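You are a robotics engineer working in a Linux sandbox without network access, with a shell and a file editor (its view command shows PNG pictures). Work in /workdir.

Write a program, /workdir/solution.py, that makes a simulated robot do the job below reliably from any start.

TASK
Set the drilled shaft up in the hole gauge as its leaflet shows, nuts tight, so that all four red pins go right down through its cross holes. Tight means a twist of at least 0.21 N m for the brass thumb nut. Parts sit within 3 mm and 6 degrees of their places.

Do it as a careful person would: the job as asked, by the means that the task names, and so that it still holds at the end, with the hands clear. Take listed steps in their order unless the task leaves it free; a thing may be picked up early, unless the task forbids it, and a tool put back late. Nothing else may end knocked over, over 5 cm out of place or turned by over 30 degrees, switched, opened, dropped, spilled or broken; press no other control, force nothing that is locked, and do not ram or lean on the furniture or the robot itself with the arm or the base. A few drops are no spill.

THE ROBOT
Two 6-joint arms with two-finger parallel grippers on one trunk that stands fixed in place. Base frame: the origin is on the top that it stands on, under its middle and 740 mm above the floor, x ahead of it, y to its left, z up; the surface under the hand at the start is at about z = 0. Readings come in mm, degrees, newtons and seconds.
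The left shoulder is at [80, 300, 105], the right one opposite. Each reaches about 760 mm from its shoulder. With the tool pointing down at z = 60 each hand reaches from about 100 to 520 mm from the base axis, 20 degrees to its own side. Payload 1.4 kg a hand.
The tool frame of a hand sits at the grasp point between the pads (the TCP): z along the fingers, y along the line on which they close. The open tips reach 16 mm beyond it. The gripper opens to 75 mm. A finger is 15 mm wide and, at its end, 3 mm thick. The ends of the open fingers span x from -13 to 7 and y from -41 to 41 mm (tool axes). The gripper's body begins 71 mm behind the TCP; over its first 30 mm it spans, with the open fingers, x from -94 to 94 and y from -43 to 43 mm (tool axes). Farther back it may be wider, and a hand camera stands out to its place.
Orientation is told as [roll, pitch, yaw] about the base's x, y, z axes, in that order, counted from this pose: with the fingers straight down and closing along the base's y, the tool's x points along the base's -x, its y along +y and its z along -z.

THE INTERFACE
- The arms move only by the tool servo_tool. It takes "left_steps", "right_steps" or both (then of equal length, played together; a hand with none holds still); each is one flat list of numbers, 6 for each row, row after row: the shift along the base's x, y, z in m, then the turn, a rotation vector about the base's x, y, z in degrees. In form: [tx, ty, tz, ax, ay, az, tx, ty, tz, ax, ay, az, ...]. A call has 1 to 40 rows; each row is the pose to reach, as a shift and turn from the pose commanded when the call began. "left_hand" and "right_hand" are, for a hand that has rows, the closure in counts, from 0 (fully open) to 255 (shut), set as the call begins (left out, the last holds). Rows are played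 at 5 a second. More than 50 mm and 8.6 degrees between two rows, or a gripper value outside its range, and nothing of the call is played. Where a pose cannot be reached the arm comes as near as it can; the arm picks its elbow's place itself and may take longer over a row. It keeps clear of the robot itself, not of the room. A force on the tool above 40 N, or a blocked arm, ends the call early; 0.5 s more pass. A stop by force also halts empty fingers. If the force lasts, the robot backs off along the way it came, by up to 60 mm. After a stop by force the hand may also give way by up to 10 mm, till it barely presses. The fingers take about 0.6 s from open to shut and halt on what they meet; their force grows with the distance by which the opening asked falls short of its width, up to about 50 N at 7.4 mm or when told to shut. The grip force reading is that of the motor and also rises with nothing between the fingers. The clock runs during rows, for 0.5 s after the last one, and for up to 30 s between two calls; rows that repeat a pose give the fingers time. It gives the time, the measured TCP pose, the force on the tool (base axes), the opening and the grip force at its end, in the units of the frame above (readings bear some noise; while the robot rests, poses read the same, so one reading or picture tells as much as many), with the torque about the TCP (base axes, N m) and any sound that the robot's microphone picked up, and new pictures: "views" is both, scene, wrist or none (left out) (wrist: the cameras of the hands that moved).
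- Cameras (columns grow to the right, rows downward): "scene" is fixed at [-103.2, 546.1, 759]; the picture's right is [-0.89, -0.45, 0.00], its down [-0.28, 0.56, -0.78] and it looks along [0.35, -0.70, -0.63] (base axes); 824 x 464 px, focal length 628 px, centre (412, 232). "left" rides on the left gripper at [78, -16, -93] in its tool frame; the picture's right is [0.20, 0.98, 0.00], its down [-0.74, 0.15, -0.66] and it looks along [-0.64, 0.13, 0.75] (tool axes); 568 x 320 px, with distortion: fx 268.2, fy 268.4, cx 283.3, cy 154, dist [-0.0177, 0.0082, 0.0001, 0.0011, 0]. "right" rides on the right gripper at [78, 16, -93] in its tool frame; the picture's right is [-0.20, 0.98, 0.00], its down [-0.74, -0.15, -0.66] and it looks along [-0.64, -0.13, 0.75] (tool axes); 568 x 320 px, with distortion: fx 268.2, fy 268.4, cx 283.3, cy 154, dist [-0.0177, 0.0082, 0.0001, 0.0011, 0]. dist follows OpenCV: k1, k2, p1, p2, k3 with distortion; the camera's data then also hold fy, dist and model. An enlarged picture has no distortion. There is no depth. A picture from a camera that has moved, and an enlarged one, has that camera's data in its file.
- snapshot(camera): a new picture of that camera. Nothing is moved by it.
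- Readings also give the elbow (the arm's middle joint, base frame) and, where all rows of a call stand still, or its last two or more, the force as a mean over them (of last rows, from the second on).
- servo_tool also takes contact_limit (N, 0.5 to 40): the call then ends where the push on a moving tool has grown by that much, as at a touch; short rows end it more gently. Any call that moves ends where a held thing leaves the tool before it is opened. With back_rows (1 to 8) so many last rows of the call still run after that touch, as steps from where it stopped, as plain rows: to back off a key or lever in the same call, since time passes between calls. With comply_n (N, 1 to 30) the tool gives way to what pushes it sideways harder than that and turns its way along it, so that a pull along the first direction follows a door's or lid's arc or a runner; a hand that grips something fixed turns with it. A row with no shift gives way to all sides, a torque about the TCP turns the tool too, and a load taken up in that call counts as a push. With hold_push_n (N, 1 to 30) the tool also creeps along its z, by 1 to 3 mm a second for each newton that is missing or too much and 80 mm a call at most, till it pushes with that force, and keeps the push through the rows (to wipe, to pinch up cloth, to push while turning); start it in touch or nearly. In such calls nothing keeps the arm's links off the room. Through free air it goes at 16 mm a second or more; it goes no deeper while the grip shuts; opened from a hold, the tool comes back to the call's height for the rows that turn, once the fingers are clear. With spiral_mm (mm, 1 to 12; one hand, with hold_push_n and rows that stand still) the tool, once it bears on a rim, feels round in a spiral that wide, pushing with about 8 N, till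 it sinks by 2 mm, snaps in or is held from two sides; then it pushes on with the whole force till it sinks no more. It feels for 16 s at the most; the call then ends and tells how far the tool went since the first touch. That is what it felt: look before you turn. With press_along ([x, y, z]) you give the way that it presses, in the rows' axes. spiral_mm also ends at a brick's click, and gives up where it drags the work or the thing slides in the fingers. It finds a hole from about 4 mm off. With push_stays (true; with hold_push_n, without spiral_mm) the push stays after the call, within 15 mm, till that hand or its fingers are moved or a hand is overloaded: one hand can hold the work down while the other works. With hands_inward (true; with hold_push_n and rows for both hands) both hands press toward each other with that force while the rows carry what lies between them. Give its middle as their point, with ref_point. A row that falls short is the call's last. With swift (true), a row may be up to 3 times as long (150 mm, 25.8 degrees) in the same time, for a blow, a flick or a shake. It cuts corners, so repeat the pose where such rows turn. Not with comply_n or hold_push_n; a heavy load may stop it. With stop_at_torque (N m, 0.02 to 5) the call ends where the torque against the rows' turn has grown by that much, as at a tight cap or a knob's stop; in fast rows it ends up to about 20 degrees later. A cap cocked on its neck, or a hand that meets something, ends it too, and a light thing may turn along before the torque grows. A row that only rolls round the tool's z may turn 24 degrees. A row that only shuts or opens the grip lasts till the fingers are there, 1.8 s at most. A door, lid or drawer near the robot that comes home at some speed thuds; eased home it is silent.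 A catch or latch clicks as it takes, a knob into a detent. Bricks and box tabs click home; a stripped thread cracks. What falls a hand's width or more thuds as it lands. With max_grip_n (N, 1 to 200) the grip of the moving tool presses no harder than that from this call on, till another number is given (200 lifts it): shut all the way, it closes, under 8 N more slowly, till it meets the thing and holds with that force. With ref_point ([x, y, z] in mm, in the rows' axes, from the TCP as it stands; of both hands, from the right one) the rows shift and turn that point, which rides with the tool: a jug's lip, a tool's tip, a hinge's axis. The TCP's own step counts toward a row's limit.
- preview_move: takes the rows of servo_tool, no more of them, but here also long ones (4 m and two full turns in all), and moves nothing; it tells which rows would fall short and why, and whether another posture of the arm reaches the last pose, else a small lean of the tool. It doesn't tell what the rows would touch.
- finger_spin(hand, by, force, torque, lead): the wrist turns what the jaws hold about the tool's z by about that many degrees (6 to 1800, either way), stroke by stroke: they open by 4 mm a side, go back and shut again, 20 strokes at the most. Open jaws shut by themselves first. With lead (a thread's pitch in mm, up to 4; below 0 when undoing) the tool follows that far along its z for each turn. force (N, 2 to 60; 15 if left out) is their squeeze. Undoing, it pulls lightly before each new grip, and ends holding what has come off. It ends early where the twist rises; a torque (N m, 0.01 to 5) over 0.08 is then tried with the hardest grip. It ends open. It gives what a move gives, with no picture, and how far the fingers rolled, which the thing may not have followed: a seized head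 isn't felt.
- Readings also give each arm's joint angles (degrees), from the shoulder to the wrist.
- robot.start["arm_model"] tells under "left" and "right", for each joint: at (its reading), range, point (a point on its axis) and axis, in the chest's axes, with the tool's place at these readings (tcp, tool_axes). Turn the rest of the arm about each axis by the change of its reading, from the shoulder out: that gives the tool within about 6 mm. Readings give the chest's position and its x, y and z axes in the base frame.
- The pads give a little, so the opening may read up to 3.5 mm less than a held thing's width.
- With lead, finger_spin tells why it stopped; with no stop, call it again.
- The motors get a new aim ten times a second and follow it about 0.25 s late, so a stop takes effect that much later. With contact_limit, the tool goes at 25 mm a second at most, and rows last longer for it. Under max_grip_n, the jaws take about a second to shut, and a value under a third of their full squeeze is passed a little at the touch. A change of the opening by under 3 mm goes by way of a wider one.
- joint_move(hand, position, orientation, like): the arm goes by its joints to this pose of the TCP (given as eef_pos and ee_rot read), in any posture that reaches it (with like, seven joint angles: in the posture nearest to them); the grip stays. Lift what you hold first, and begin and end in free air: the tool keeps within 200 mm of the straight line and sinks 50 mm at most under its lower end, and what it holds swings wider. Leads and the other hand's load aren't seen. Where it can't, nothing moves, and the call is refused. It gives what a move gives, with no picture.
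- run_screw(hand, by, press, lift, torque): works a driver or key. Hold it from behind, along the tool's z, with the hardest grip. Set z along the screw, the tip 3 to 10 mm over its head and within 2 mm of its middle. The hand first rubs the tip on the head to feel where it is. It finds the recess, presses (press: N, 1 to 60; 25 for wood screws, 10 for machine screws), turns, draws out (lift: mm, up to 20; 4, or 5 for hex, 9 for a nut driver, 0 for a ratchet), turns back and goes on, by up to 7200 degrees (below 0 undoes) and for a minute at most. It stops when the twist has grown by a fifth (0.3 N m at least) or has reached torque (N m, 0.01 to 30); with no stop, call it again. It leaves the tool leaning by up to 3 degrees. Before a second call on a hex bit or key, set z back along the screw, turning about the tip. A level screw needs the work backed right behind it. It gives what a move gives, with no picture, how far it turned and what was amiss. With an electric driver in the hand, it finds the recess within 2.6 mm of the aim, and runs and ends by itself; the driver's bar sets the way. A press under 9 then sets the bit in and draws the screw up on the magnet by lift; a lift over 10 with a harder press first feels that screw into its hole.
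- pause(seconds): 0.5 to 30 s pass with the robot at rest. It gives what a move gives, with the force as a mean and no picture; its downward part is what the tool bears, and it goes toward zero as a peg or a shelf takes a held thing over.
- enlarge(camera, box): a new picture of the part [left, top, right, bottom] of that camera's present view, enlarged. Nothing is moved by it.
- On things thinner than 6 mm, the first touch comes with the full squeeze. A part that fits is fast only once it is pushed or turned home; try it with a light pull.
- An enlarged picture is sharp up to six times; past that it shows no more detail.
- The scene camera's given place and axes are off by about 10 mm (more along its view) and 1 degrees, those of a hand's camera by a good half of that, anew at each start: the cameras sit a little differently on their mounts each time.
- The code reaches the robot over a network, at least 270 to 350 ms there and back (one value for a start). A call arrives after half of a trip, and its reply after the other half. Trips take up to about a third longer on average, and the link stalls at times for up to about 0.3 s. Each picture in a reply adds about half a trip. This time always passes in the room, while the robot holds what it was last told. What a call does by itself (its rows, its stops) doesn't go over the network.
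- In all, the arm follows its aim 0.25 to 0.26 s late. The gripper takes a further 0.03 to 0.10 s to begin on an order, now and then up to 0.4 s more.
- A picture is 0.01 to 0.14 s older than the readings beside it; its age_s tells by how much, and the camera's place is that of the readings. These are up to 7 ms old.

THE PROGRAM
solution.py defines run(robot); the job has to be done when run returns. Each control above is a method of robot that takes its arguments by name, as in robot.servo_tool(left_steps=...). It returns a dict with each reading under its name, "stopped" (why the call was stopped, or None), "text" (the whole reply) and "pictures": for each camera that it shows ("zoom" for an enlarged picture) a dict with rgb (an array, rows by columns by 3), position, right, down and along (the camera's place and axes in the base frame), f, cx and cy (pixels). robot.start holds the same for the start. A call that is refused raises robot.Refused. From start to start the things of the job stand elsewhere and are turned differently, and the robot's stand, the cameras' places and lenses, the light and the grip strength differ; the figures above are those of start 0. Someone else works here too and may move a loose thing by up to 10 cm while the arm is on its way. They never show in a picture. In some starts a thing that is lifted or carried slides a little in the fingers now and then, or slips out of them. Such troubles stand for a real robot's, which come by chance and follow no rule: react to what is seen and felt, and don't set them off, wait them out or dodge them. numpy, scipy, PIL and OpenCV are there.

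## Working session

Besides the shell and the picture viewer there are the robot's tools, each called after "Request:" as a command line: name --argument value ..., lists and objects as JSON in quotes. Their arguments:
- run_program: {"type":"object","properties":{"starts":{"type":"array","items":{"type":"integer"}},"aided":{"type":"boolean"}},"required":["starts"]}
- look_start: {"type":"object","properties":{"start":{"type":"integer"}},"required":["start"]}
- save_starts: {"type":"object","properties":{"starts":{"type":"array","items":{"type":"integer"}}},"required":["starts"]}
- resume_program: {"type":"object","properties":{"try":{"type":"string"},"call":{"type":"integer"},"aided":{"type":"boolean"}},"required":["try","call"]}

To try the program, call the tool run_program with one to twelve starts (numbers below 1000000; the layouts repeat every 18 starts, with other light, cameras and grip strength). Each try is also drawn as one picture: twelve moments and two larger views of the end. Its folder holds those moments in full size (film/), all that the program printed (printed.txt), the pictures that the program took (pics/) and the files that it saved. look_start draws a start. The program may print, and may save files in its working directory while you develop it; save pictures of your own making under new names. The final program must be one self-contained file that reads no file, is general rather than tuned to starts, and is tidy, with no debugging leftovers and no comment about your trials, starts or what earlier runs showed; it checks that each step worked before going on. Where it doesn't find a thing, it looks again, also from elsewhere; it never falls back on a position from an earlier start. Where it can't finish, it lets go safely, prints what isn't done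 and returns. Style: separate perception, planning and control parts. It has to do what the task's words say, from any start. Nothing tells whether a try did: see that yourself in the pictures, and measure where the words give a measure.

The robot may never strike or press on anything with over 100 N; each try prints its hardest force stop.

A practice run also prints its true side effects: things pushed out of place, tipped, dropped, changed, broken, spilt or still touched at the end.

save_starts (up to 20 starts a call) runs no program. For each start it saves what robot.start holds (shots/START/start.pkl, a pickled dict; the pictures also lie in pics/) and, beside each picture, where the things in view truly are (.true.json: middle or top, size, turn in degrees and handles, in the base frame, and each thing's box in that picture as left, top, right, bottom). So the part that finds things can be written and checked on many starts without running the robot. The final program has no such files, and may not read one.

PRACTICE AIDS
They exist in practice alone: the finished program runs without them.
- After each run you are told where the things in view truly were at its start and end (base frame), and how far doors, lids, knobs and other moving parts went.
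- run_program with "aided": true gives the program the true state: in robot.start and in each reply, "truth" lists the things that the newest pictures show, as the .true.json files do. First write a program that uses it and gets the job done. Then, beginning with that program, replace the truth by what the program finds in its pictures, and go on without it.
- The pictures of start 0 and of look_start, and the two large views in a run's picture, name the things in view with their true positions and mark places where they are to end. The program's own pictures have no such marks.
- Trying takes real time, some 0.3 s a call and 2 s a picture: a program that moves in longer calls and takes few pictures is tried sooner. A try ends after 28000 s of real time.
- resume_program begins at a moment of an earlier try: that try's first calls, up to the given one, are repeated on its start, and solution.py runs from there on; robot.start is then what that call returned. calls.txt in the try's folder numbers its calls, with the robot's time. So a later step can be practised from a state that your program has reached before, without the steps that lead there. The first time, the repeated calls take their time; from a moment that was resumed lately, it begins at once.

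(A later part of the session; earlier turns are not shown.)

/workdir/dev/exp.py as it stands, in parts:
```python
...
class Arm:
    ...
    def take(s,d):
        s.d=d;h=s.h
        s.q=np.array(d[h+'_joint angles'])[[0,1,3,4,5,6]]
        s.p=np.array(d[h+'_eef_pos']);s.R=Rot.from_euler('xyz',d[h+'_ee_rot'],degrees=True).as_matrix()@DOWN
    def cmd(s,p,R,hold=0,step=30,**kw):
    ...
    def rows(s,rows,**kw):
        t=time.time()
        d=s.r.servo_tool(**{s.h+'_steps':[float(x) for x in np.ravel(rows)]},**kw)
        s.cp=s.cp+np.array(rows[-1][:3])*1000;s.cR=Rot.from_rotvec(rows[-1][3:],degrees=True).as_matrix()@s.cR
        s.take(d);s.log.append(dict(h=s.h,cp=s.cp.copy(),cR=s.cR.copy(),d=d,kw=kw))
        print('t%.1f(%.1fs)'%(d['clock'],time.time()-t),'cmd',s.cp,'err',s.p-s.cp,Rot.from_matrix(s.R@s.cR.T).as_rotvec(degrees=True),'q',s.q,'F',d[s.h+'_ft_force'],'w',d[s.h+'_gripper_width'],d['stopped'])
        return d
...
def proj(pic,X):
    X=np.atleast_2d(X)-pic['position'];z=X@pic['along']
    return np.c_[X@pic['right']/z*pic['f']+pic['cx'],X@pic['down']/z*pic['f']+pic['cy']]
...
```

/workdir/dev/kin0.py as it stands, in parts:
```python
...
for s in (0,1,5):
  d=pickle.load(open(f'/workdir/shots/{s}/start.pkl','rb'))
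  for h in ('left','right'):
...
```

View /workdir/pics/a.png

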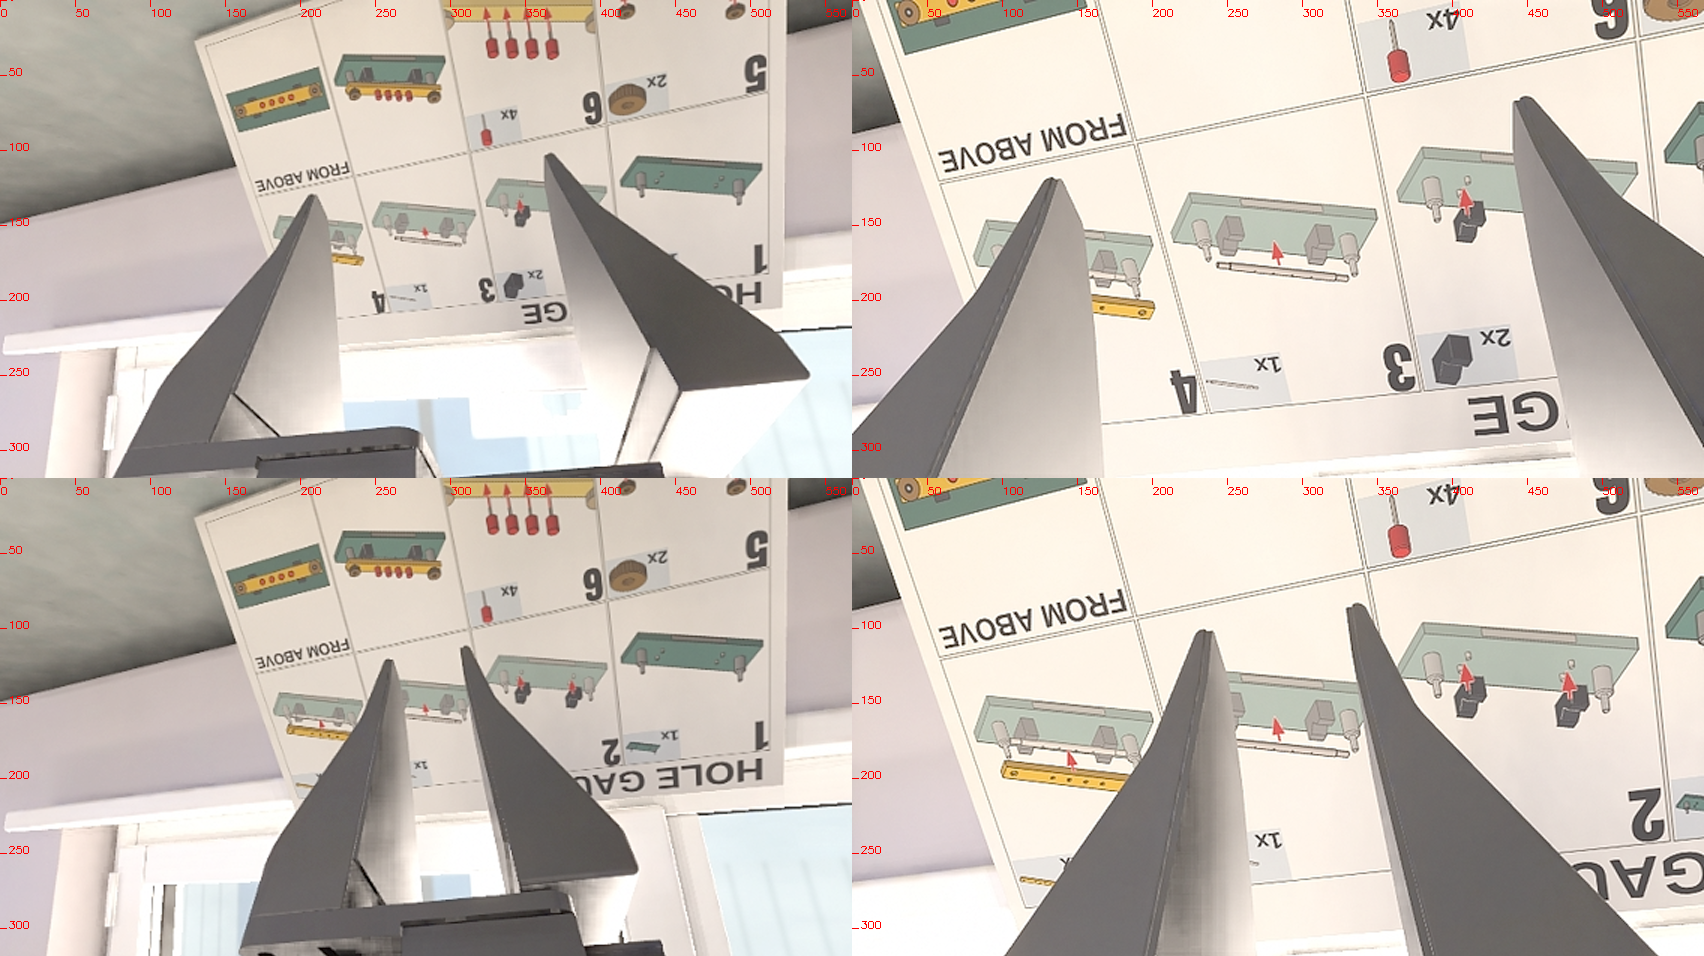

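```bash
mkdir -p /workdir/dev/src; cd /workdir/dev/src; cat > 00_head.py <<'EOF'
"""Sets the drilled shaft up in the hole gauge, in the order of its leaflet.

Lengths are in mm and angles in degrees, unless a name says otherwise. A pose is a 4 x 4 matrix.
"""
import itertools

import cv2
import numpy as np
from scipy.optimize import least_squares
from scipy.spatial import ConvexHull
from scipy.spatial.transform import Rotation

cv2.setNumThreads(1)

EOF
cat > 10_geometry.py <<'EOF'

# ======================================================================================
# Geometry and kinematics
# ======================================================================================

X, Y, Z = np.eye(3)
DOWN = np.diag([-1.0, 1.0, -1.0])       # tool axes with the fingers straight down
JOINT_LOW = np.array([-148.0, -88.0, 2.0, -88.0, 2.0, -118.0])
JOINT_HIGH = np.array([173.0, 118.0, 175.0, 88.0, 178.0, 118.0])
SIDE = {"right": 1, "left": -1}


def rot_x(angle):
    c, s = np.cos(np.radians(angle)), np.sin(np.radians(angle))
    return np.array([[1, 0, 0], [0, c, -s], [0, s, c]])


def rot_y(angle):
    c, s = np.cos(np.radians(angle)), np.sin(np.radians(angle))
    return np.array([[c, 0, s], [0, 1, 0], [-s, 0, c]])


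def rot_z(angle):
    c, s = np.cos(np.radians(angle)), np.sin(np.radians(angle))
    return np.array([[c, -s, 0], [s, c, 0], [0, 0, 1]])


def turn(vector):
    """The rotation matrix of a rotation vector."""
    return cv2.Rodrigues(np.radians(np.asarray(vector, float)))[0]


def turn_vector(rotation):
    return Rotation.from_matrix(rotation).as_rotvec(degrees=True)


def unit(vector):
    vector = np.asarray(vector, float)
    return vector / np.maximum(np.linalg.norm(vector, axis=-1, keepdims=True), 1e-12)


def norm(vector):
    return float(np.linalg.norm(vector))


def angle_between(a, b):
    return float(np.degrees(np.arccos(np.clip(unit(a) @ unit(b), -1, 1))))


def swing(a, b):
    """The smallest rotation that takes direction a to direction b."""
    axis = np.cross(a, b)
    if norm(axis) < 1e-9:
        axis = np.cross(a, X if abs(unit(a)[0]) < 0.9 else Y)
    return turn(unit(axis) * angle_between(a, b))


def heading(vector):
    return float(np.degrees(np.arctan2(vector[1], vector[0])))


def pose(position=(0, 0, 0), rotation=None):
    result = np.eye(4)
    result[:3, 3] = position
    if rotation is not None:
        result[:3, :3] = rotation
    return result


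def inverse(frame):
    return pose(-frame[:3, :3].T @ frame[:3, 3], frame[:3, :3].T)


def carry(frame, points):
    """Points given in a frame, as seen from that frame's parent."""
    return np.asarray(points, float) @ frame[:3, :3].T + frame[:3, 3]


def shifted(frame, shift):
    return pose(shift) @ frame


def small_move(move):
    """The pose of six numbers: a shift, then a rotation vector."""
    return pose(move[:3], turn(move[3:]))


def as_move(frame):
    return np.r_[frame[:3, 3], turn_vector(frame[:3, :3])]


def blend(a, b, share):
    change = turn_vector(b[:3, :3] @ a[:3, :3].T)
    return pose(a[:3, 3] + share * (b[:3, 3] - a[:3, 3]), turn(share * change) @ a[:3, :3])


def spread(shift, angle, frame=None):
    """Covariance of a small move with these deviations along and about the axes of frame."""
    result = np.diag(np.r_[np.broadcast_to(shift, 3), np.broadcast_to(angle, 3)] ** 2.0)
    return result if frame is None else carry_spread(frame, result)


def carry_spread(frame, covariance):
    """A covariance of small moves of frame, told in the axes of that frame's parent."""
    rotation, (x, y, z) = frame[:3, :3], np.radians(frame[:3, 3])
    adjoint = np.zeros((6, 6))
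    adjoint[:3, :3] = adjoint[3:, 3:] = rotation
    adjoint[:3, 3:] = np.array([[0, -z, y], [z, 0, -x], [-y, x, 0]]) @ rotation
    return adjoint @ covariance @ adjoint.T


def arm_frames(side, joints):
    """Poses of the shoulder, the elbow, the wrist's two joints and the tool."""
    sign = SIDE[side]
    rotation = rot_z(sign * joints[0])
    position = np.array([60.0, -300.0 * sign, 105.0]) + 20 * rotation[:, 0]
    frames = []
    for step, link in ((rot_y(joints[1]), (0, 0, 264)), (rot_y(joints[2] - 90), (245, 0, 60)),
                       (rot_y(joints[3] - 90), (0, 0, -74)),
                       (rot_x(sign * (90 - joints[4])) @ rot_z(-sign * joints[5]), (-44, 0, -166.3))):
        rotation = rotation @ step
        frames.append(pose(position, rotation))
        position = position + rotation @ link
    return frames + [pose(position, rotation @ DOWN)]


def tool_pose(side, joints):
    return arm_frames(side, joints)[-1]


def solve_joints(side, tool):
    """The six joint angles for a tool pose, elbow up; None where the arm is too short."""
    sign = SIDE[side]
    wrist = carry(tool, (-44, 0, -166.3)) - (60, -300 * sign, 105)
    base = heading(wrist)
    m = rot_z(-base) @ tool[:3, :3] @ DOWN
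    pitch, lean, roll = np.degrees([np.arctan2(m[0, 2], m[2, 2]), -np.arcsin(np.clip(m[1, 2], -1, 1)),
                                    np.arctan2(m[1, 0], m[1, 1])])
    ahead, _, up = rot_z(-base) @ wrist - 20 * X + rot_y(pitch) @ (74 * Z)
    upper, fore = 264.0, np.hypot(245, 60)
    cosine = (ahead ** 2 + up ** 2 - upper ** 2 - fore ** 2) / (2 * upper * fore)
    if abs(cosine) > 1:
        return None
    bend = np.arccos(cosine)
    shoulder = np.degrees(np.arctan2(ahead, up) - np.arctan2(fore * np.sin(bend), upper + fore * cosine))
    elbow = np.degrees(bend + np.arctan2(60, 245))
    return np.array([sign * base, shoulder, elbow, pitch - shoulder - elbow + 180, 90 - sign * lean, -sign * roll])

EOF
cat > 20_shape.py <<'EOF'

# ======================================================================================
# Perception: shapes, pictures and the fitting of shapes to edges
# ======================================================================================

class Shape:
    """The edges that a rigid thing shows, and the convex solids with which it hides others."""

    def __init__(self, tint=None, pitch=2.0):
        self.tint, self.pitch = tint, pitch
        self.creases = np.empty((0, 14))    # point, tangent, two face normals, weight, tinted
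        self.cones, self.solids, self.corners = [], [], []

    def _add(self, points, tangents, normal_a, normal_b, weight, tinted):
        columns = [np.broadcast_to(c, points.shape) for c in (points, tangents, normal_a, normal_b)]
        flags = np.broadcast_to([weight, tinted], (len(points), 2))
        self.creases = np.vstack([self.creases, np.hstack(columns + [flags])])

    def _shares(self, length, least=2):
        count = max(least, int(length / self.pitch + 0.37))
        return (np.arange(count)[:, None] + 0.5) / count

    def edge(self, a, b, normal_a, normal_b, weight=1.0):
        a, b = np.asarray(a, float), np.asarray(b, float)
        trim = min(0.8 / norm(b - a), 0.2)
        shares = trim + (1 - 2 * trim) * self._shares(norm(b - a))
        self._add(a + shares * (b - a), unit(b - a), unit(normal_a), unit(normal_b), weight, True)

    def ring(self, frame, radius, height, normal_a, normal_b, weight=1.0, tinted=False):
        """A circle about frame's z; its faces' normals are given as (radial, axial)."""
        angles = 2 * np.pi * self._shares(2 * np.pi * radius, 12)
        radial = np.cos(angles) * frame[:3, 0] + np.sin(angles) * frame[:3, 1]
        axis = frame[:3, 2]
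        normals = [unit(n[0] * radial + n[1] * axis) for n in (normal_a, normal_b)]
        self._add(frame[:3, 3] + radius * radial + height * axis, np.cross(axis, radial), *normals, weight, tinted)

    def solid(self, corners):
        corners = np.asarray(corners, float)
        planes = ConvexHull(corners).equations
        self.solids.append(planes[np.unique(planes.round(4), axis=0, return_index=True)[1]])
        self.corners.append(corners)

    def prism(self, frame, outline, low, high, weight=1.0):
        """Edges of an anticlockwise outline drawn out along frame's z."""
        outline = np.asarray(outline, float)
        axis = frame[:3, 2]
        bottom, top = (carry(frame, np.c_[outline, np.full(len(outline), h)]) for h in (low, high))
        normals = unit(np.cross(np.roll(bottom, -1, axis=0) - bottom, axis))
        for i in range(len(outline)):
            self.edge(bottom[i - 1], bottom[i], normals[i - 1], -axis, weight)
            self.edge(top[i - 1], top[i], normals[i - 1], axis, weight)
            self.edge(bottom[i], top[i], normals[i - 1], normals[i], weight)

    def block(self, low, high, foot=1.0):
        """A box; foot weighs its lower edges, which shadows blur where it stands on something."""
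        first = len(self.creases)
        self.prism(pose(), [(low[0], low[1]), (high[0], low[1]), (high[0], high[1]), (low[0], high[1])],
                   low[2], high[2])
        added = self.creases[first:]
        added[added[:, 2] < low[2] + 0.01, 12] *= foot
        self.solid(list(itertools.product(*zip(low, high))))

    def lathe(self, frame, profile, weight=1.0, tinted=False):
        """A body of revolution; the profile runs upward as (radius, height) from axis to axis."""
        profile = np.asarray(profile, float)
        steps = np.diff(profile, axis=0)
        normals = unit(np.c_[steps[:, 1], -steps[:, 0]])
        for i, (radius, height) in enumerate(profile[1:-1]):
            hollow = steps[i, 0] * steps[i + 1, 1] < steps[i, 1] * steps[i + 1, 0]
            self.ring(frame, radius, height, normals[i], normals[i + 1], weight * (0.3 if hollow else 1),
                      tinted and not hollow)
        angles = np.radians(np.arange(0, 360, 30.0))
        for (r0, z0), (r1, z1) in zip(profile[:-1], profile[1:]):
            if z1 - z0 > 1.6:
                self.cones.append((frame, r0, z0, r1, z1, weight, tinted))
                self.solid(carry(frame, [(r * np.cos(a), r * np.sin(a), z)
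                                         for r, z in ((max(r0, 0.1), z0), (max(r1, 0.1), z1)) for a in angles]))

    def edges_from(self, eye):
        """Rows of point, tangent, outward direction, weight and whether it outlines the tint."""
        c = self.creases
        view = unit(eye - c[:, :3])
        facing = np.c_[np.sum(view * c[:, 6:9], 1), np.sum(view * c[:, 9:12], 1)]
        outline = facing.min(1) < 0.02
        rows = [np.c_[c[:, :6], c[:, 6:9] + c[:, 9:12], c[:, 12] * np.where(outline, 1, 0.5),
                      c[:, 13] * outline][facing.max(1) > 0.02]]
        for frame, r0, z0, r1, z1, weight, tinted in self.cones:
            ex, ey, ez = carry(inverse(frame), eye)
            cosine = (r0 + (r1 - r0) / (z1 - z0) * (ez - z0)) / max(np.hypot(ex, ey), 1e-6)
            if abs(cosine) >= 1:
                continue
            shares = 0.05 + 0.9 * self._shares(z1 - z0)
            for angle in np.arctan2(ey, ex) + np.array([-1, 1]) * np.arccos(cosine):
                radial = np.cos(angle) * frame[:3, 0] + np.sin(angle) * frame[:3, 1]
                a, b = (frame[:3, 3] + r * radial + z * frame[:3, 2] for r, z in ((r0, z0), (r1, z1)))
                rest = np.r_[unit(b - a), radial, weight, tinted]
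                rows.append(np.c_[a + shares * (b - a), np.tile(rest, (len(shares), 1))])
        return np.vstack(rows)

    def hides(self, eye, points, margin):
        """Which points (in the shape's own frame) lie behind it, grown by margin, as seen from eye."""
        hidden = np.zeros(len(points), bool)
        rays = points - eye
        for planes in self.solids:
            rate = rays @ planes[:, :3].T
            rate[np.abs(rate) < 1e-9] = 1e-9
            share = (margin - planes[:, 3] - planes[:, :3] @ eye) / rate
            enter = np.where(rate < 0, share, 0).max(1)
            hidden |= enter < np.where(rate > 0, share, 1).min(1)
        return hidden


class Picture:
    """A picture with its lens; points are given in the camera's axes (right, down, along)."""

    def __init__(self, data):
        self.rgb = np.asarray(data["rgb"], np.float32)[..., :3]
        self.size = np.array(self.rgb.shape[1::-1])
        self.focal = np.array([data["f"], data.get("fy", data["f"])], float)
        self.centre = np.array([data["cx"], data["cy"]], float) - 0.5
        self.dist = np.asarray(data.get("dist", np.zeros(5)), float)
        axes = np.array([data["right"], data["down"], data["along"]], float).T
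        self.told = pose(data["position"], Rotation.from_matrix(axes).as_matrix())

    def _distort(self, flat):
        k1, k2, p1, p2, k3 = self.dist
        x, y = flat[..., 0], flat[..., 1]
        r2 = np.minimum(x * x + y * y, 3.0)
        scale = 1 + r2 * (k1 + r2 * (k2 + r2 * k3))
        return np.stack([x * scale + 2 * p1 * x * y + p2 * (r2 + 2 * x * x),
                         y * scale + p1 * (r2 + 2 * y * y) + 2 * p2 * x * y], -1)

    def project(self, points):
        points = np.asarray(points, float)
        flat = np.clip(points[..., :2] / np.maximum(points[..., 2:], 1e-3), -9, 9)
        return self._distort(flat) * self.focal + self.centre

    def rays(self, pixels):
        flat = bent = (np.asarray(pixels, float) - self.centre) / self.focal
        for _ in range(3):
            flat = flat + bent - self._distort(flat)
        return np.concatenate([flat, np.ones_like(flat[..., :1])], -1)

    def contains(self, pixels, border=0):
        return np.all((pixels >= border) & (pixels <= self.size - 1 - border), axis=-1)

    def sample(self, pixels):
        pixels = np.asarray(pixels, np.float32)
        return cv2.remap(self.rgb, pixels[..., 0], pixels[..., 1], cv2.INTER_LINEAR, borderMode=cv2.BORDER_REPLICATE)


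class Fit:
    """A shape's pose before a camera, its covariance (own axes) and how well the edges agree."""

    def __init__(self, place, covariance, score=0.0, support=0.0, seen=0.0):
        self.pose, self.covariance = place, covariance
        self.score, self.support, self.seen = score, support, seen

    def doubt(self, point=(0, 0, 0)):
        """Largest deviation of the place of a point of the shape."""
        moved = carry_spread(pose(-np.asarray(point, float)), self.covariance)
        return float(np.sqrt(np.linalg.eigvalsh(moved[:3, :3])[-1]))


class EdgeMatches:
    """For the visible edge points of a shape, the strongest picture edges across each of them."""

    CANDIDATES = 3

    def __init__(self, shape, place, pictures, covers, reach):
        eye = inverse(place)[:3, 3]
        edges = shape.edges_from(eye)
        points = carry(place, edges[:, :3])
        free = ~shape.hides(eye, edges[:, :3], -0.3) & (points[:, 2] > 15)
        total = max(edges[free, 9].sum(), 1e-6)
        for cover, cover_place, margin in covers:
            back = inverse(cover_place)
            free[free] = ~cover.hides(back[:3, 3], carry(back, points[free]), margin)
        parts = []
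        for picture in sorted(pictures, key=lambda p: -p.focal[0]):
            inside = free & picture.contains(picture.project(points), 3)
            if inside.any():
                parts.append(self._search(shape, place, picture, edges[inside], reach) + (np.flatnonzero(inside),))
                free &= ~inside
        self.count = sum(len(part[0]) for part in parts)
        if self.count:
            (self.points, self.planes, self.offsets, self.strengths, self.weights, self.scales,
             self.spans, self.indices) = (np.concatenate(column) for column in zip(*parts))
            self.seen = self.weights.sum() / total

    def _search(self, shape, place, picture, edges, reach):
        points = carry(place, edges[:, :3])
        pixels = picture.project(points)
        along = unit(picture.project(carry(place, edges[:, :3] + 0.1 * edges[:, 3:6])) - pixels)
        across = along[:, ::-1] * (-1, 1)
        outward = picture.project(carry(place, edges[:, :3] + 0.1 * edges[:, 6:9])) - pixels
        across *= np.where(np.sum(across * outward, 1) < 0, -1, 1)[:, None]
        scales = picture.focal[0] / points[:, 2]
        span = float(np.clip(reach * np.median(scales), 2.0, 120.0))
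        step = max(0.5, span / 30)
        offsets = step * np.arange(-int(span / step) - 5, int(span / step) + 6)
        lines = pixels[:, None] + offsets[:, None] * across[:, None]
        colours = sum(picture.sample(lines + side * along[:, None]) for side in (-1.2, 0, 1.2)) / 3
        change = np.zeros(colours.shape[:2], np.float32)
        change[:, 2:-2] = np.linalg.norm(colours[:, 4:] + colours[:, 3:-1] - colours[:, 1:-3] - colours[:, :-4], axis=2)
        strength = change / (change + 30 + 0.15 * colours.mean(2))
        strength *= change > 9
        if shape.tint is not None:
            tint = shape.tint(colours)
            drop = np.zeros_like(change)
            drop[:, 5:-5] = (tint[:, :-10] + tint[:, 2:-8] - tint[:, 8:-2] - tint[:, 10:]) / 2
            outlined = edges[:, 10:] > 0
            strength *= np.where(outlined, np.clip(0.1 + 1.5 * drop, 0.03, 1), 1)
        middle = change[:, 5:-5]
        before, after = change[:, 4:-6], change[:, 6:-4]
        peaks = np.where((middle >= before) & (middle > after) & picture.contains(lines[:, 5:-5], 1),
                         strength[:, 5:-5], 0)
        best = np.argsort(-peaks, axis=1)[:, :self.CANDIDATES]
        fraction = 0.5 * (before - after) / np.minimum(before - 2 * middle + after, -1e-6)
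        found = offsets[5:-5][best] + step * np.clip(np.take_along_axis(fraction, best, 1), -1, 1)
        # Each search line is turned into a plane through the eye, so that residuals need no lens.
        planes = unit(np.cross(points, edges[:, 3:6] @ place[:3, :3].T))
        per_pixel = np.sum(planes * (picture.rays(pixels + across) - picture.rays(pixels)), 1)
        planes /= np.where(np.abs(per_pixel) < 1e-9, 1e-9, per_pixel)[:, None]
        return (edges[:, :3], planes, found, np.take_along_axis(peaks, best, 1), edges[:, 9], scales,
                np.full(len(edges), span))

    def linearise(self, place):
        """Offsets of the shape's edges along the search lines, and their change with a small move."""
        points = carry(place, self.points)
        now = np.sum(self.planes * points, 1) / points[:, 2]
        slope = ((self.planes - now[:, None] * Z) / points[:, 2:]) @ place[:3, :3]
        return now, np.c_[slope, np.radians(np.cross(self.points, slope))]

    def weigh(self, now, width):
        """Residuals to the likeliest candidates, and the belief in each of them."""
        misses = self.offsets - now[:, None]
        likely = self.strengths / (1 + (misses / width[:, None]) ** 2) ** 2
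        best = likely.argmax(1)[:, None]
        return np.take_along_axis(misses, best, 1)[:, 0], likely.max(1)


def fit_shape(shape, guess, covariance, pictures, covers=(), reaches=(4, 2, 1, 0.5), begin=None):
    """Moves a shape from its guessed pose before the camera onto the edges in the pictures.

    covers lists (shape, pose, margin) of what may hide it; reaches are the search distances by round.
    """
    place = guess if begin is None else begin
    prior = np.linalg.inv(covariance)
    for reach in reaches:
        matches = EdgeMatches(shape, place, pictures, covers, reach)
        if matches.count < 6:
            return Fit(guess, covariance)
        for share in (0.8, 0.55, 0.35, 0.25):
            now, slopes = matches.linearise(place)
            width = np.maximum(share * matches.spans, 0.7)
            misses, belief = matches.weigh(now, width)
            weights = matches.weights * belief / (width ** 2 + (0.15 * matches.scales) ** 2)
            information = slopes.T @ (slopes * weights[:, None]) + prior
            pull = slopes.T @ (weights * misses) - prior @ as_move(inverse(guess) @ place)
            place = place @ small_move(np.linalg.solve(information, pull))
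    belief = matches.weigh(matches.linearise(place)[0], np.maximum(1.2, 0.4 * matches.scales))[1]
    support = float(matches.weights @ np.minimum(belief / 0.4, 1))
    return Fit(place, np.linalg.inv(information), support / matches.weights.sum(), support, matches.seen)

EOF
cd ..; cat > build.py <<'EOF'
import glob,sys
src=''.join(open(f).read() for f in sorted(glob.glob('/workdir/dev/src/*.py'))).rstrip()+'\n'
open('/workdir/dev/lib.py','w').write(src)
EOF
cat > dbg.py <<'EOF'
from lib import *
import pickle,json,glob
np.set_printoptions(precision=2,suppress=True,linewidth=180)
def draw(pic,items,scale=2,covers=()):
    im=cv2.resize(pic.rgb.astype(np.uint8),None,fx=scale,fy=scale,interpolation=cv2.INTER_CUBIC)
    for it in items:
        sh,T=it[:2]; col=it[2] if len(it)>2 else (255,0,255)
        eye=inverse(T)[:3,3];e=sh.edges_from(eye);P=carry(T,e[:,:3]);f=~sh.hides(eye,e[:,:3],-.3)&(P[:,2]>10)
        for c,cp,m in covers:
            b=inverse(cp);f&=~c.hides(b[:3,3],carry(b,P),m)
        for u in (pic.project(P[f])+.5)*scale-.5:
            cv2.circle(im,(int(u[0]*16),int(u[1]*16)),12,col,-1,cv2.LINE_AA,4)
    return im
def show(ims,cols=2,name='a'):
    h=max(i.shape[0] for i in ims);w=max(i.shape[1] for i in ims)
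    W=np.zeros((h*((len(ims)+cols-1)//cols),w*cols,3),np.uint8)
    for k,i in enumerate(ims): W[k//cols*h:k//cols*h+i.shape[0],k%cols*w:k%cols*w+i.shape[1]]=i
    cv2.imwrite(f'/workdir/pics/{name}.png',W[...,::-1])
def readpose(d,h): return pose(d[h+'_eef_pos'],Rotation.from_euler('xyz',d[h+'_ee_rot'],degrees=True).as_matrix()@DOWN)
def readq(d,h): return np.array(d[h+'_joint angles'])[[0,1,3,4,5,6]]
def bundle(build,par,free,obs,iters=4,reach=(2,1,.6,.5),psig=None,verbose=True):
    """obs: list of dict(T,guess,cov,pics,covers,arg)"""
    par=dict(par);par0=dict(par)
    for it in range(iters):
        n=len(free);A=np.diag([1/(psig or {}).get(k,5.)**2 for k in free]);b=-A@np.array([par[k]-par0[k] for k in free]);sc=[];cache={}
        for o in obs:
            arg=o.get('arg')
            if arg not in cache: cache[arg]=(build(par,arg),[build({**par,k:par[k]+1e-4},arg) for k in free])
            sh,shs=cache[arg]
            f=fit_shape(sh,o['guess'],o['cov'],o['pics'],o.get('covers',()),reach,begin=o['T']);o['T']=f.pose;o['fit']=f;sc.append(f.score)
            m=EdgeMatches(sh,f.pose,o['pics'],o.get('covers',()),reach[-1]*(2 if it<iters-2 else 1))
            if m.count<6: continue
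            now,J=m.linearise(f.pose);w=np.maximum(.4*m.spans,.8);r,bel=m.weigh(now,w);W=m.weights*bel/w**2
            eye=inverse(f.pose)[:3,3];e0=sh.edges_from(eye)
            D=[]
            for s2 in shs:
                e1=s2.edges_from(eye)
                D.append(np.sum(J[:,:3]*(e1-e0)[m.indices,:3],1)/1e-4 if len(e1)==len(e0) else np.zeros(len(J)))
            D=np.array(D).T;P=np.linalg.inv(o['cov'])
            H=J.T@(J*W[:,None])+P;g=J.T@(W*r)-P@as_move(inverse(o['guess'])@f.pose);B=D.T@(J*W[:,None])
            A+=D.T@(D*W[:,None])-B@np.linalg.solve(H,B.T);b+=D.T@(W*r)-B@np.linalg.solve(H,g)
        d=np.linalg.solve(A,b)
        for k,x in zip(free,d): par[k]+=float(x)
    if verbose: print('score %.2f'%np.mean(sc),' '.join('%s=%.2f(%.2f)'%(k,par[k],s) for k,s in zip(free,np.sqrt(np.diag(np.linalg.inv(A))))))
    return par
EOF
python3 build.py; cat > t_finger0.py <<'EOF'
from dbg import *
log=pickle.load(open('/workdir/runs/005_start0/log.pkl','rb'))
e=log[-8];pic=Picture(e['d']['pictures']['right']);M=inverse(readpose(e['d'],'right'))@pic.told
print(M)
for h in ('right','left'):
    lg=pickle.load(open('/workdir/runs/005_start4/log.pkl','rb'))
    Ms=[as_move(inverse(readpose(e['d'],h))@Picture(e['d']['pictures'][h]).told) for e in lg if e['h']==h and h in e['d'].get('pictures',{})]
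    print(h,np.mean(Ms,0).round(3).tolist(),np.std(Ms,0))
pts=dict(A=[(1,75,365,103),(1,21.9,309,113),(-1,75,208,130),(-1,21.9,259,121)],K=[(1,75,410,149),(1,21.9,331,148),(-1,75,181,173),(-1,21.9,241,162)],
C=[(1,75,517,217),(1,21.9,415,235),(-1,75,108,252),(-1,21.9,178,254)],D=[(1,75,539,250),(1,21.9,424,263)],E=[(1,75,453,260),(1,21.9,347,272)],F=[(1,75,435,232),(-1,75,156,261),(-1,21.9,237,254)],B=[(-1,75,218,147),(-1,21.9,265,139),(1,75,364,122)])
ks=list(pts)
def res(x):
    Mi=inverse(shifted(M,x[:3]));r=[x[:3]/5]
    for i,k in enumerate(ks):
        p=x[3+3*i:6+3*i]
        for s,w,u,v in pts[k]: r.append(pic.project(carry(Mi,[p[0],s*(p[1]+w/2),p[2]]))-(u,v))
    r.append([(x[5]-16)*3,(x[3]-6)*3])
    return np.concatenate(r)
s=least_squares(res,np.zeros(3+3*len(ks)));print(s.x[:3],dict(zip(ks,s.x[3:].reshape(-1,3))),s.fun)
EOF
python3 t_finger0.py
```

```text
[[ -0.2   -0.74  -0.64  76.88]
 [  0.98  -0.15  -0.13  16.64]
 [ -0.    -0.66   0.75 -92.98]
 [  0.     0.     0.     1.  ]]
right [77.919, 15.749, -93.474, -29.436, -36.199, 96.927] [0.47 0.46 0.18 0.09 0.07 0.05]
left [77.668, -16.244, -94.71, -34.253, -27.899, 74.752] [0.4  0.28 0.2  0.06 0.07 0.04]
[-2.13 -3.43  2.29] {'A': array([ 6.01,  0.61, 15.99]), 'K': array([  4.81,   7.78, -12.23]), 'C': array([  0.17,  26.87, -45.76]), 'D': array([  3.58,  24.22, -57.69]), 'E': array([  2.74,   4.81, -57.72]), 'F': array([  5.5 ,   3.22, -50.8 ]), 'B': array([-6.1 ,  0.55, 17.66])} [-0.43 -0.69  0.46  1.96 -0.43 -0.15 -0.36  0.45  0.18  1.77  0.01 -5.53 -8.23  2.15  3.68 -1.56  2.17 -0.9   3.9  -3.24 -0.38  0.71 -7.23 -1.11  9.62 -0.52  0.1   0.08  0.9
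 -0.09 -0.96  0.08  0.85 -0.08 -0.89  1.49 -0.38  0.09  0.76  1.75 -0.85 -0.05 -0.39  2.09 -0.51  2.03  0.23 -0.03  0.03]
```

```bash
cd /workdir/dev; cat > t_finger.py <<'EOF'
from dbg import *
MOUNT={'right':small_move([77.9,15.75,-93.5,-29.44,-36.2,96.93]),'left':small_move([77.7,-16.25,-94.7,-34.25,-27.9,74.75])}
par=dict(xa=6,ya=0.3,za=16,ta=3,xb=-3,zb=16,xk=4.8,yk=7.8,zk=-10,xc=2,yc=25,zc=-45,xd=3,yd=24.5,zd=-57.5,xf=4,yf=3,zf=-50,xg=-50,yg=3,zg=-45,xe=2.7,ye=4.8,ze=-57.7)
def build(p,w,solid=False):
    s=Shape(pitch=1.5)
    for sg in (1,-1):
        v=lambda x,y,z:np.array([x,sg*(y+w/2),z])
        A=v(p['xa'],p['ya'],p['za']);A2=v(p['xa'],p['ta'],p['za']);B=v(p['xb'],p['ya'],p['zb'])
        K,C,D,F,G,E=(v(p['x'+k],p['y'+k],p['z'+k]) for k in 'kcdfge')
        inn=-sg*Y;out=sg*Y+.3*Z
        s.edge(A2,K,X,out);s.edge(K+.05*(C-K),C-.05*(C-K),X,out);s.edge(A,A2,X,Z,2)
        s.edge(A,F,X,inn,.5);s.edge(A,B,inn,Z);s.edge(B,G,inn,-X+.7*Z)
        s.edge(C+.2*(D-C),D,X,sg*Y,1)
        if sg==1 and w>60: s.edge(D,E,X,-Z,1)
    return s
obs=[]
for s in range(18):
    d=pickle.load(open(f'/workdir/shots/{s}/start.pkl','rb'))
    for h in MOUNT: obs.append(dict(pics=[Picture(d['pictures'][h])],arg=75.,h=h))
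for s in (0,4,11,12):
    log=pickle.load(open(f'/workdir/runs/005_start{s}/log.pkl','rb'))
    for i,e in enumerate(log):
        if 'kw' in e and e['h']+'_hand' in e['kw'] and e['kw'][e['h']+'_hand']<255:
            h=e['h'];obs.append(dict(pics=[Picture(e['d']['pictures'][h]),Picture(log[i+1]['d']['pictures']['zoom'])],arg=round(e['d'][h+'_gripper_width']*2)/2,h=h,s=s))
for o in obs:
    o['guess']=inverse(MOUNT[o['h']]);o['cov']=spread(4,.5,MOUNT[o['h']])
    o['T']=fit_shape(build(par,o['arg']),o['guess'],o['cov'],o['pics'],reaches=(12,8,4,2)).pose
free=[k for k in par if k not in('za',)]
ps={k:1.5 for k in par};ps['xa']=.3
for r in ((3,2),(2,1),(1,.6)): par=bundle(build,par,free,obs,3,r,ps)
print({k:round(v,2) for k,v in par.items()})
mv=np.array([as_move(inverse(MOUNT[o['h']])@inverse(o['T'])) for o in obs])
print('cam axes: mean',mv[:36].mean(0),'std',mv[:36].std(0),'scores',np.array([o['fit'].score for o in obs]))
for o,m in list(zip(obs,mv))[36:]: print(o['s'],o['h'],o['arg'],m,mv[2*o['s']+(o['h']=='left')] if o['arg']==75 else '')
show([draw(p,[(build(par,o['arg']),o['T'])],1.5) for o in (obs[36],obs[38],obs[43]) for p in o['pics']])
EOF
time python3 t_finger.py
```

```text
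score 0.77 xa=5.82(0.25) ya=-0.37(0.10) ta=2.65(0.12) xb=-6.12(0.41) zb=13.48(0.53) xk=6.26(0.31) yk=7.48(0.17) zk=-12.65(0.42) xc=6.34(0.38) yc=22.17(0.38) zc=-48.13(0.70) xd=3.67(0.65) yd=24.85(0.58) zd=-55.69(0.63) xf=6.53(0.35) yf=2.74(0.16) zf=-49.99(1.50) xg=-54.46(1.06) yg=2.23(0.15) zg=-41.10(1.17) xe=4.66(1.27) ye=4.97(1.50) ze=-54.94(0.78)
score 0.87 xa=5.76(0.25) ya=-0.18(0.07) ta=3.08(0.08) xb=-7.49(0.28) zb=13.98(0.20) xk=6.24(0.27) yk=7.63(0.11) zk=-11.76(0.24) xc=6.57(0.32) yc=22.70(0.24) zc=-48.72(0.36) xd=3.46(0.42) yd=25.95(0.36) zd=-54.62(0.36) xf=6.48(0.29) yf=2.97(0.13) zf=-49.98(1.50) xg=-55.38(1.02) yg=2.51(0.11) zg=-40.27(1.15) xe=4.71(1.21) ye=4.97(1.50) ze=-54.84(0.69)
score 0.88 xa=5.70(0.25) ya=-0.21(0.07) ta=3.09(0.08) xb=-7.82(0.27) zb=13.71(0.17) xk=6.09(0.26) yk=7.70(0.10) zk=-11.71(0.19) xc=6.41(0.30) yc=22.76(0.22) zc=-48.61(0.34) xd=2.73(0.37) yd=26.70(0.28) zd=-54.28(0.30) xf=6.35(0.28) yf=3.02(0.12) zf=-49.98(1.50) xg=-55.55(1.02) yg=2.57(0.10) zg=-40.11(1.14) xe=4.59(1.14) ye=4.96(1.50) ze=-54.90(0.61)
{'xa': 5.7, 'ya': -0.21, 'za': 16, 'ta': 3.09, 'xb': -7.82, 'zb': 13.71, 'xk': 6.09, 'yk': 7.7, 'zk': -11.71, 'xc': 6.41, 'yc': 22.76, 'zc': -48.61, 'xd': 2.73, 'yd': 26.7, 'zd': -54.28, 'xf': 6.35, 'yf': 3.02, 'zf': -49.98, 'xg': -55.55, 'yg': 2.57, 'zg': -40.11, 'xe': 4.59, 'ye': 4.96, 'ze': -54.9}
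cam axes: mean [ 0.29 -0.88 -0.29  0.08  0.03 -0.08] std [2.53 3.38 6.38 0.26 0.3  0.29] scores [0.93 0.94 0.93 0.88 0.92 0.84 0.85 0.9  0.93 0.92 0.68 0.76 0.47 0.91 0.86 0.87 0.9  0.88 0.87 0.44 0.94 0.93 0.93 0.9  0.94 0.95 0.9  0.91 0.86 0.93 0.92 0.86 0.89 0.86 0.39
 0.91 0.89 0.94 0.93 0.93 0.94 0.98 0.93 0.91 0.51 0.91 0.95 0.97 0.89 0.92 0.94 0.92 0.95 0.97 0.93 0.95 0.94]
0 right 75.0 [-2.19  1.58 -0.04 -0.39  0.53 -0.13] [-2.18  1.67  0.2  -0.26  0.53 -0.12]
0 right 46.0 [-2.21  1.8  -0.49 -0.31  0.54 -0.09] 
0 right 22.0 [-1.78  2.14  0.34  0.02  0.31  0.06] 
4 right 75.0 [ 2.6  -4.84  4.42 -0.59 -0.22 -0.41] [ 2.7  -4.74  4.59 -0.49 -0.28 -0.42]
4 right 46.0 [ 2.89 -4.52  3.94 -0.46 -0.31 -0.28] 
4 right 22.0 [ 3.06 -4.43  4.15 -0.35 -0.43 -0.26] 
4 left 75.0 [ -0.58 -11.25   9.6    0.01   0.49  -0.25] [ -0.71 -10.82   9.77   0.31   0.55  -0.3 ]
4 left 46.0 [ -0.74 -10.94   8.92   0.11   0.52  -0.32] 
4 left 21.5 [ 0.92 -4.58 -0.38 -0.03 -0.47  0.42] 
11 right 75.0 [ 8.14  1.55 -2.65  0.23  0.6  -0.37] [ 8.24  1.63 -2.52  0.31  0.54 -0.4 ]
11 right 46.0 [ 8.3   1.74 -2.68  0.33  0.51 -0.31] 
11 right 22.0 [ 8.2   1.81 -2.86  0.35  0.53 -0.3 ] 
11 left 75.0 [-0.87  4.31  2.55 -0.22 -0.13 -0.41] [-0.94  4.39  2.8  -0.1  -0.1  -0.46]
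11 left 46.0 [-1.11  4.58  2.09 -0.14 -0.05 -0.48] 
11 left 21.5 [-0.88  4.71  3.48  0.01 -0.15 -0.45] 
12 right 75.0 [ 3.37 -2.12 -3.08 -0.37  0.09 -0.29] [ 3.23 -2.03 -2.95 -0.28  0.13 -0.33]
12 right 46.0 [ 3.27 -1.98 -3.38 -0.31  0.13 -0.29] 
12 right 22.0 [ 3.65 -1.9  -2.97 -0.2  -0.07 -0.21] 
12 left 75.0 [ 1.62 -1.25  1.01  0.14  0.28  0.52] [ 1.7  -1.19  1.18  0.24  0.26  0.53]
12 left 46.0 [ 1.8  -1.04  0.44  0.18  0.21  0.54] 
12 left 22.0 [ 1.34 -0.87  0.84  0.36  0.43  0.38] 
real	0m8.017s
user	0m7.836s
sys	0m0.296s
```

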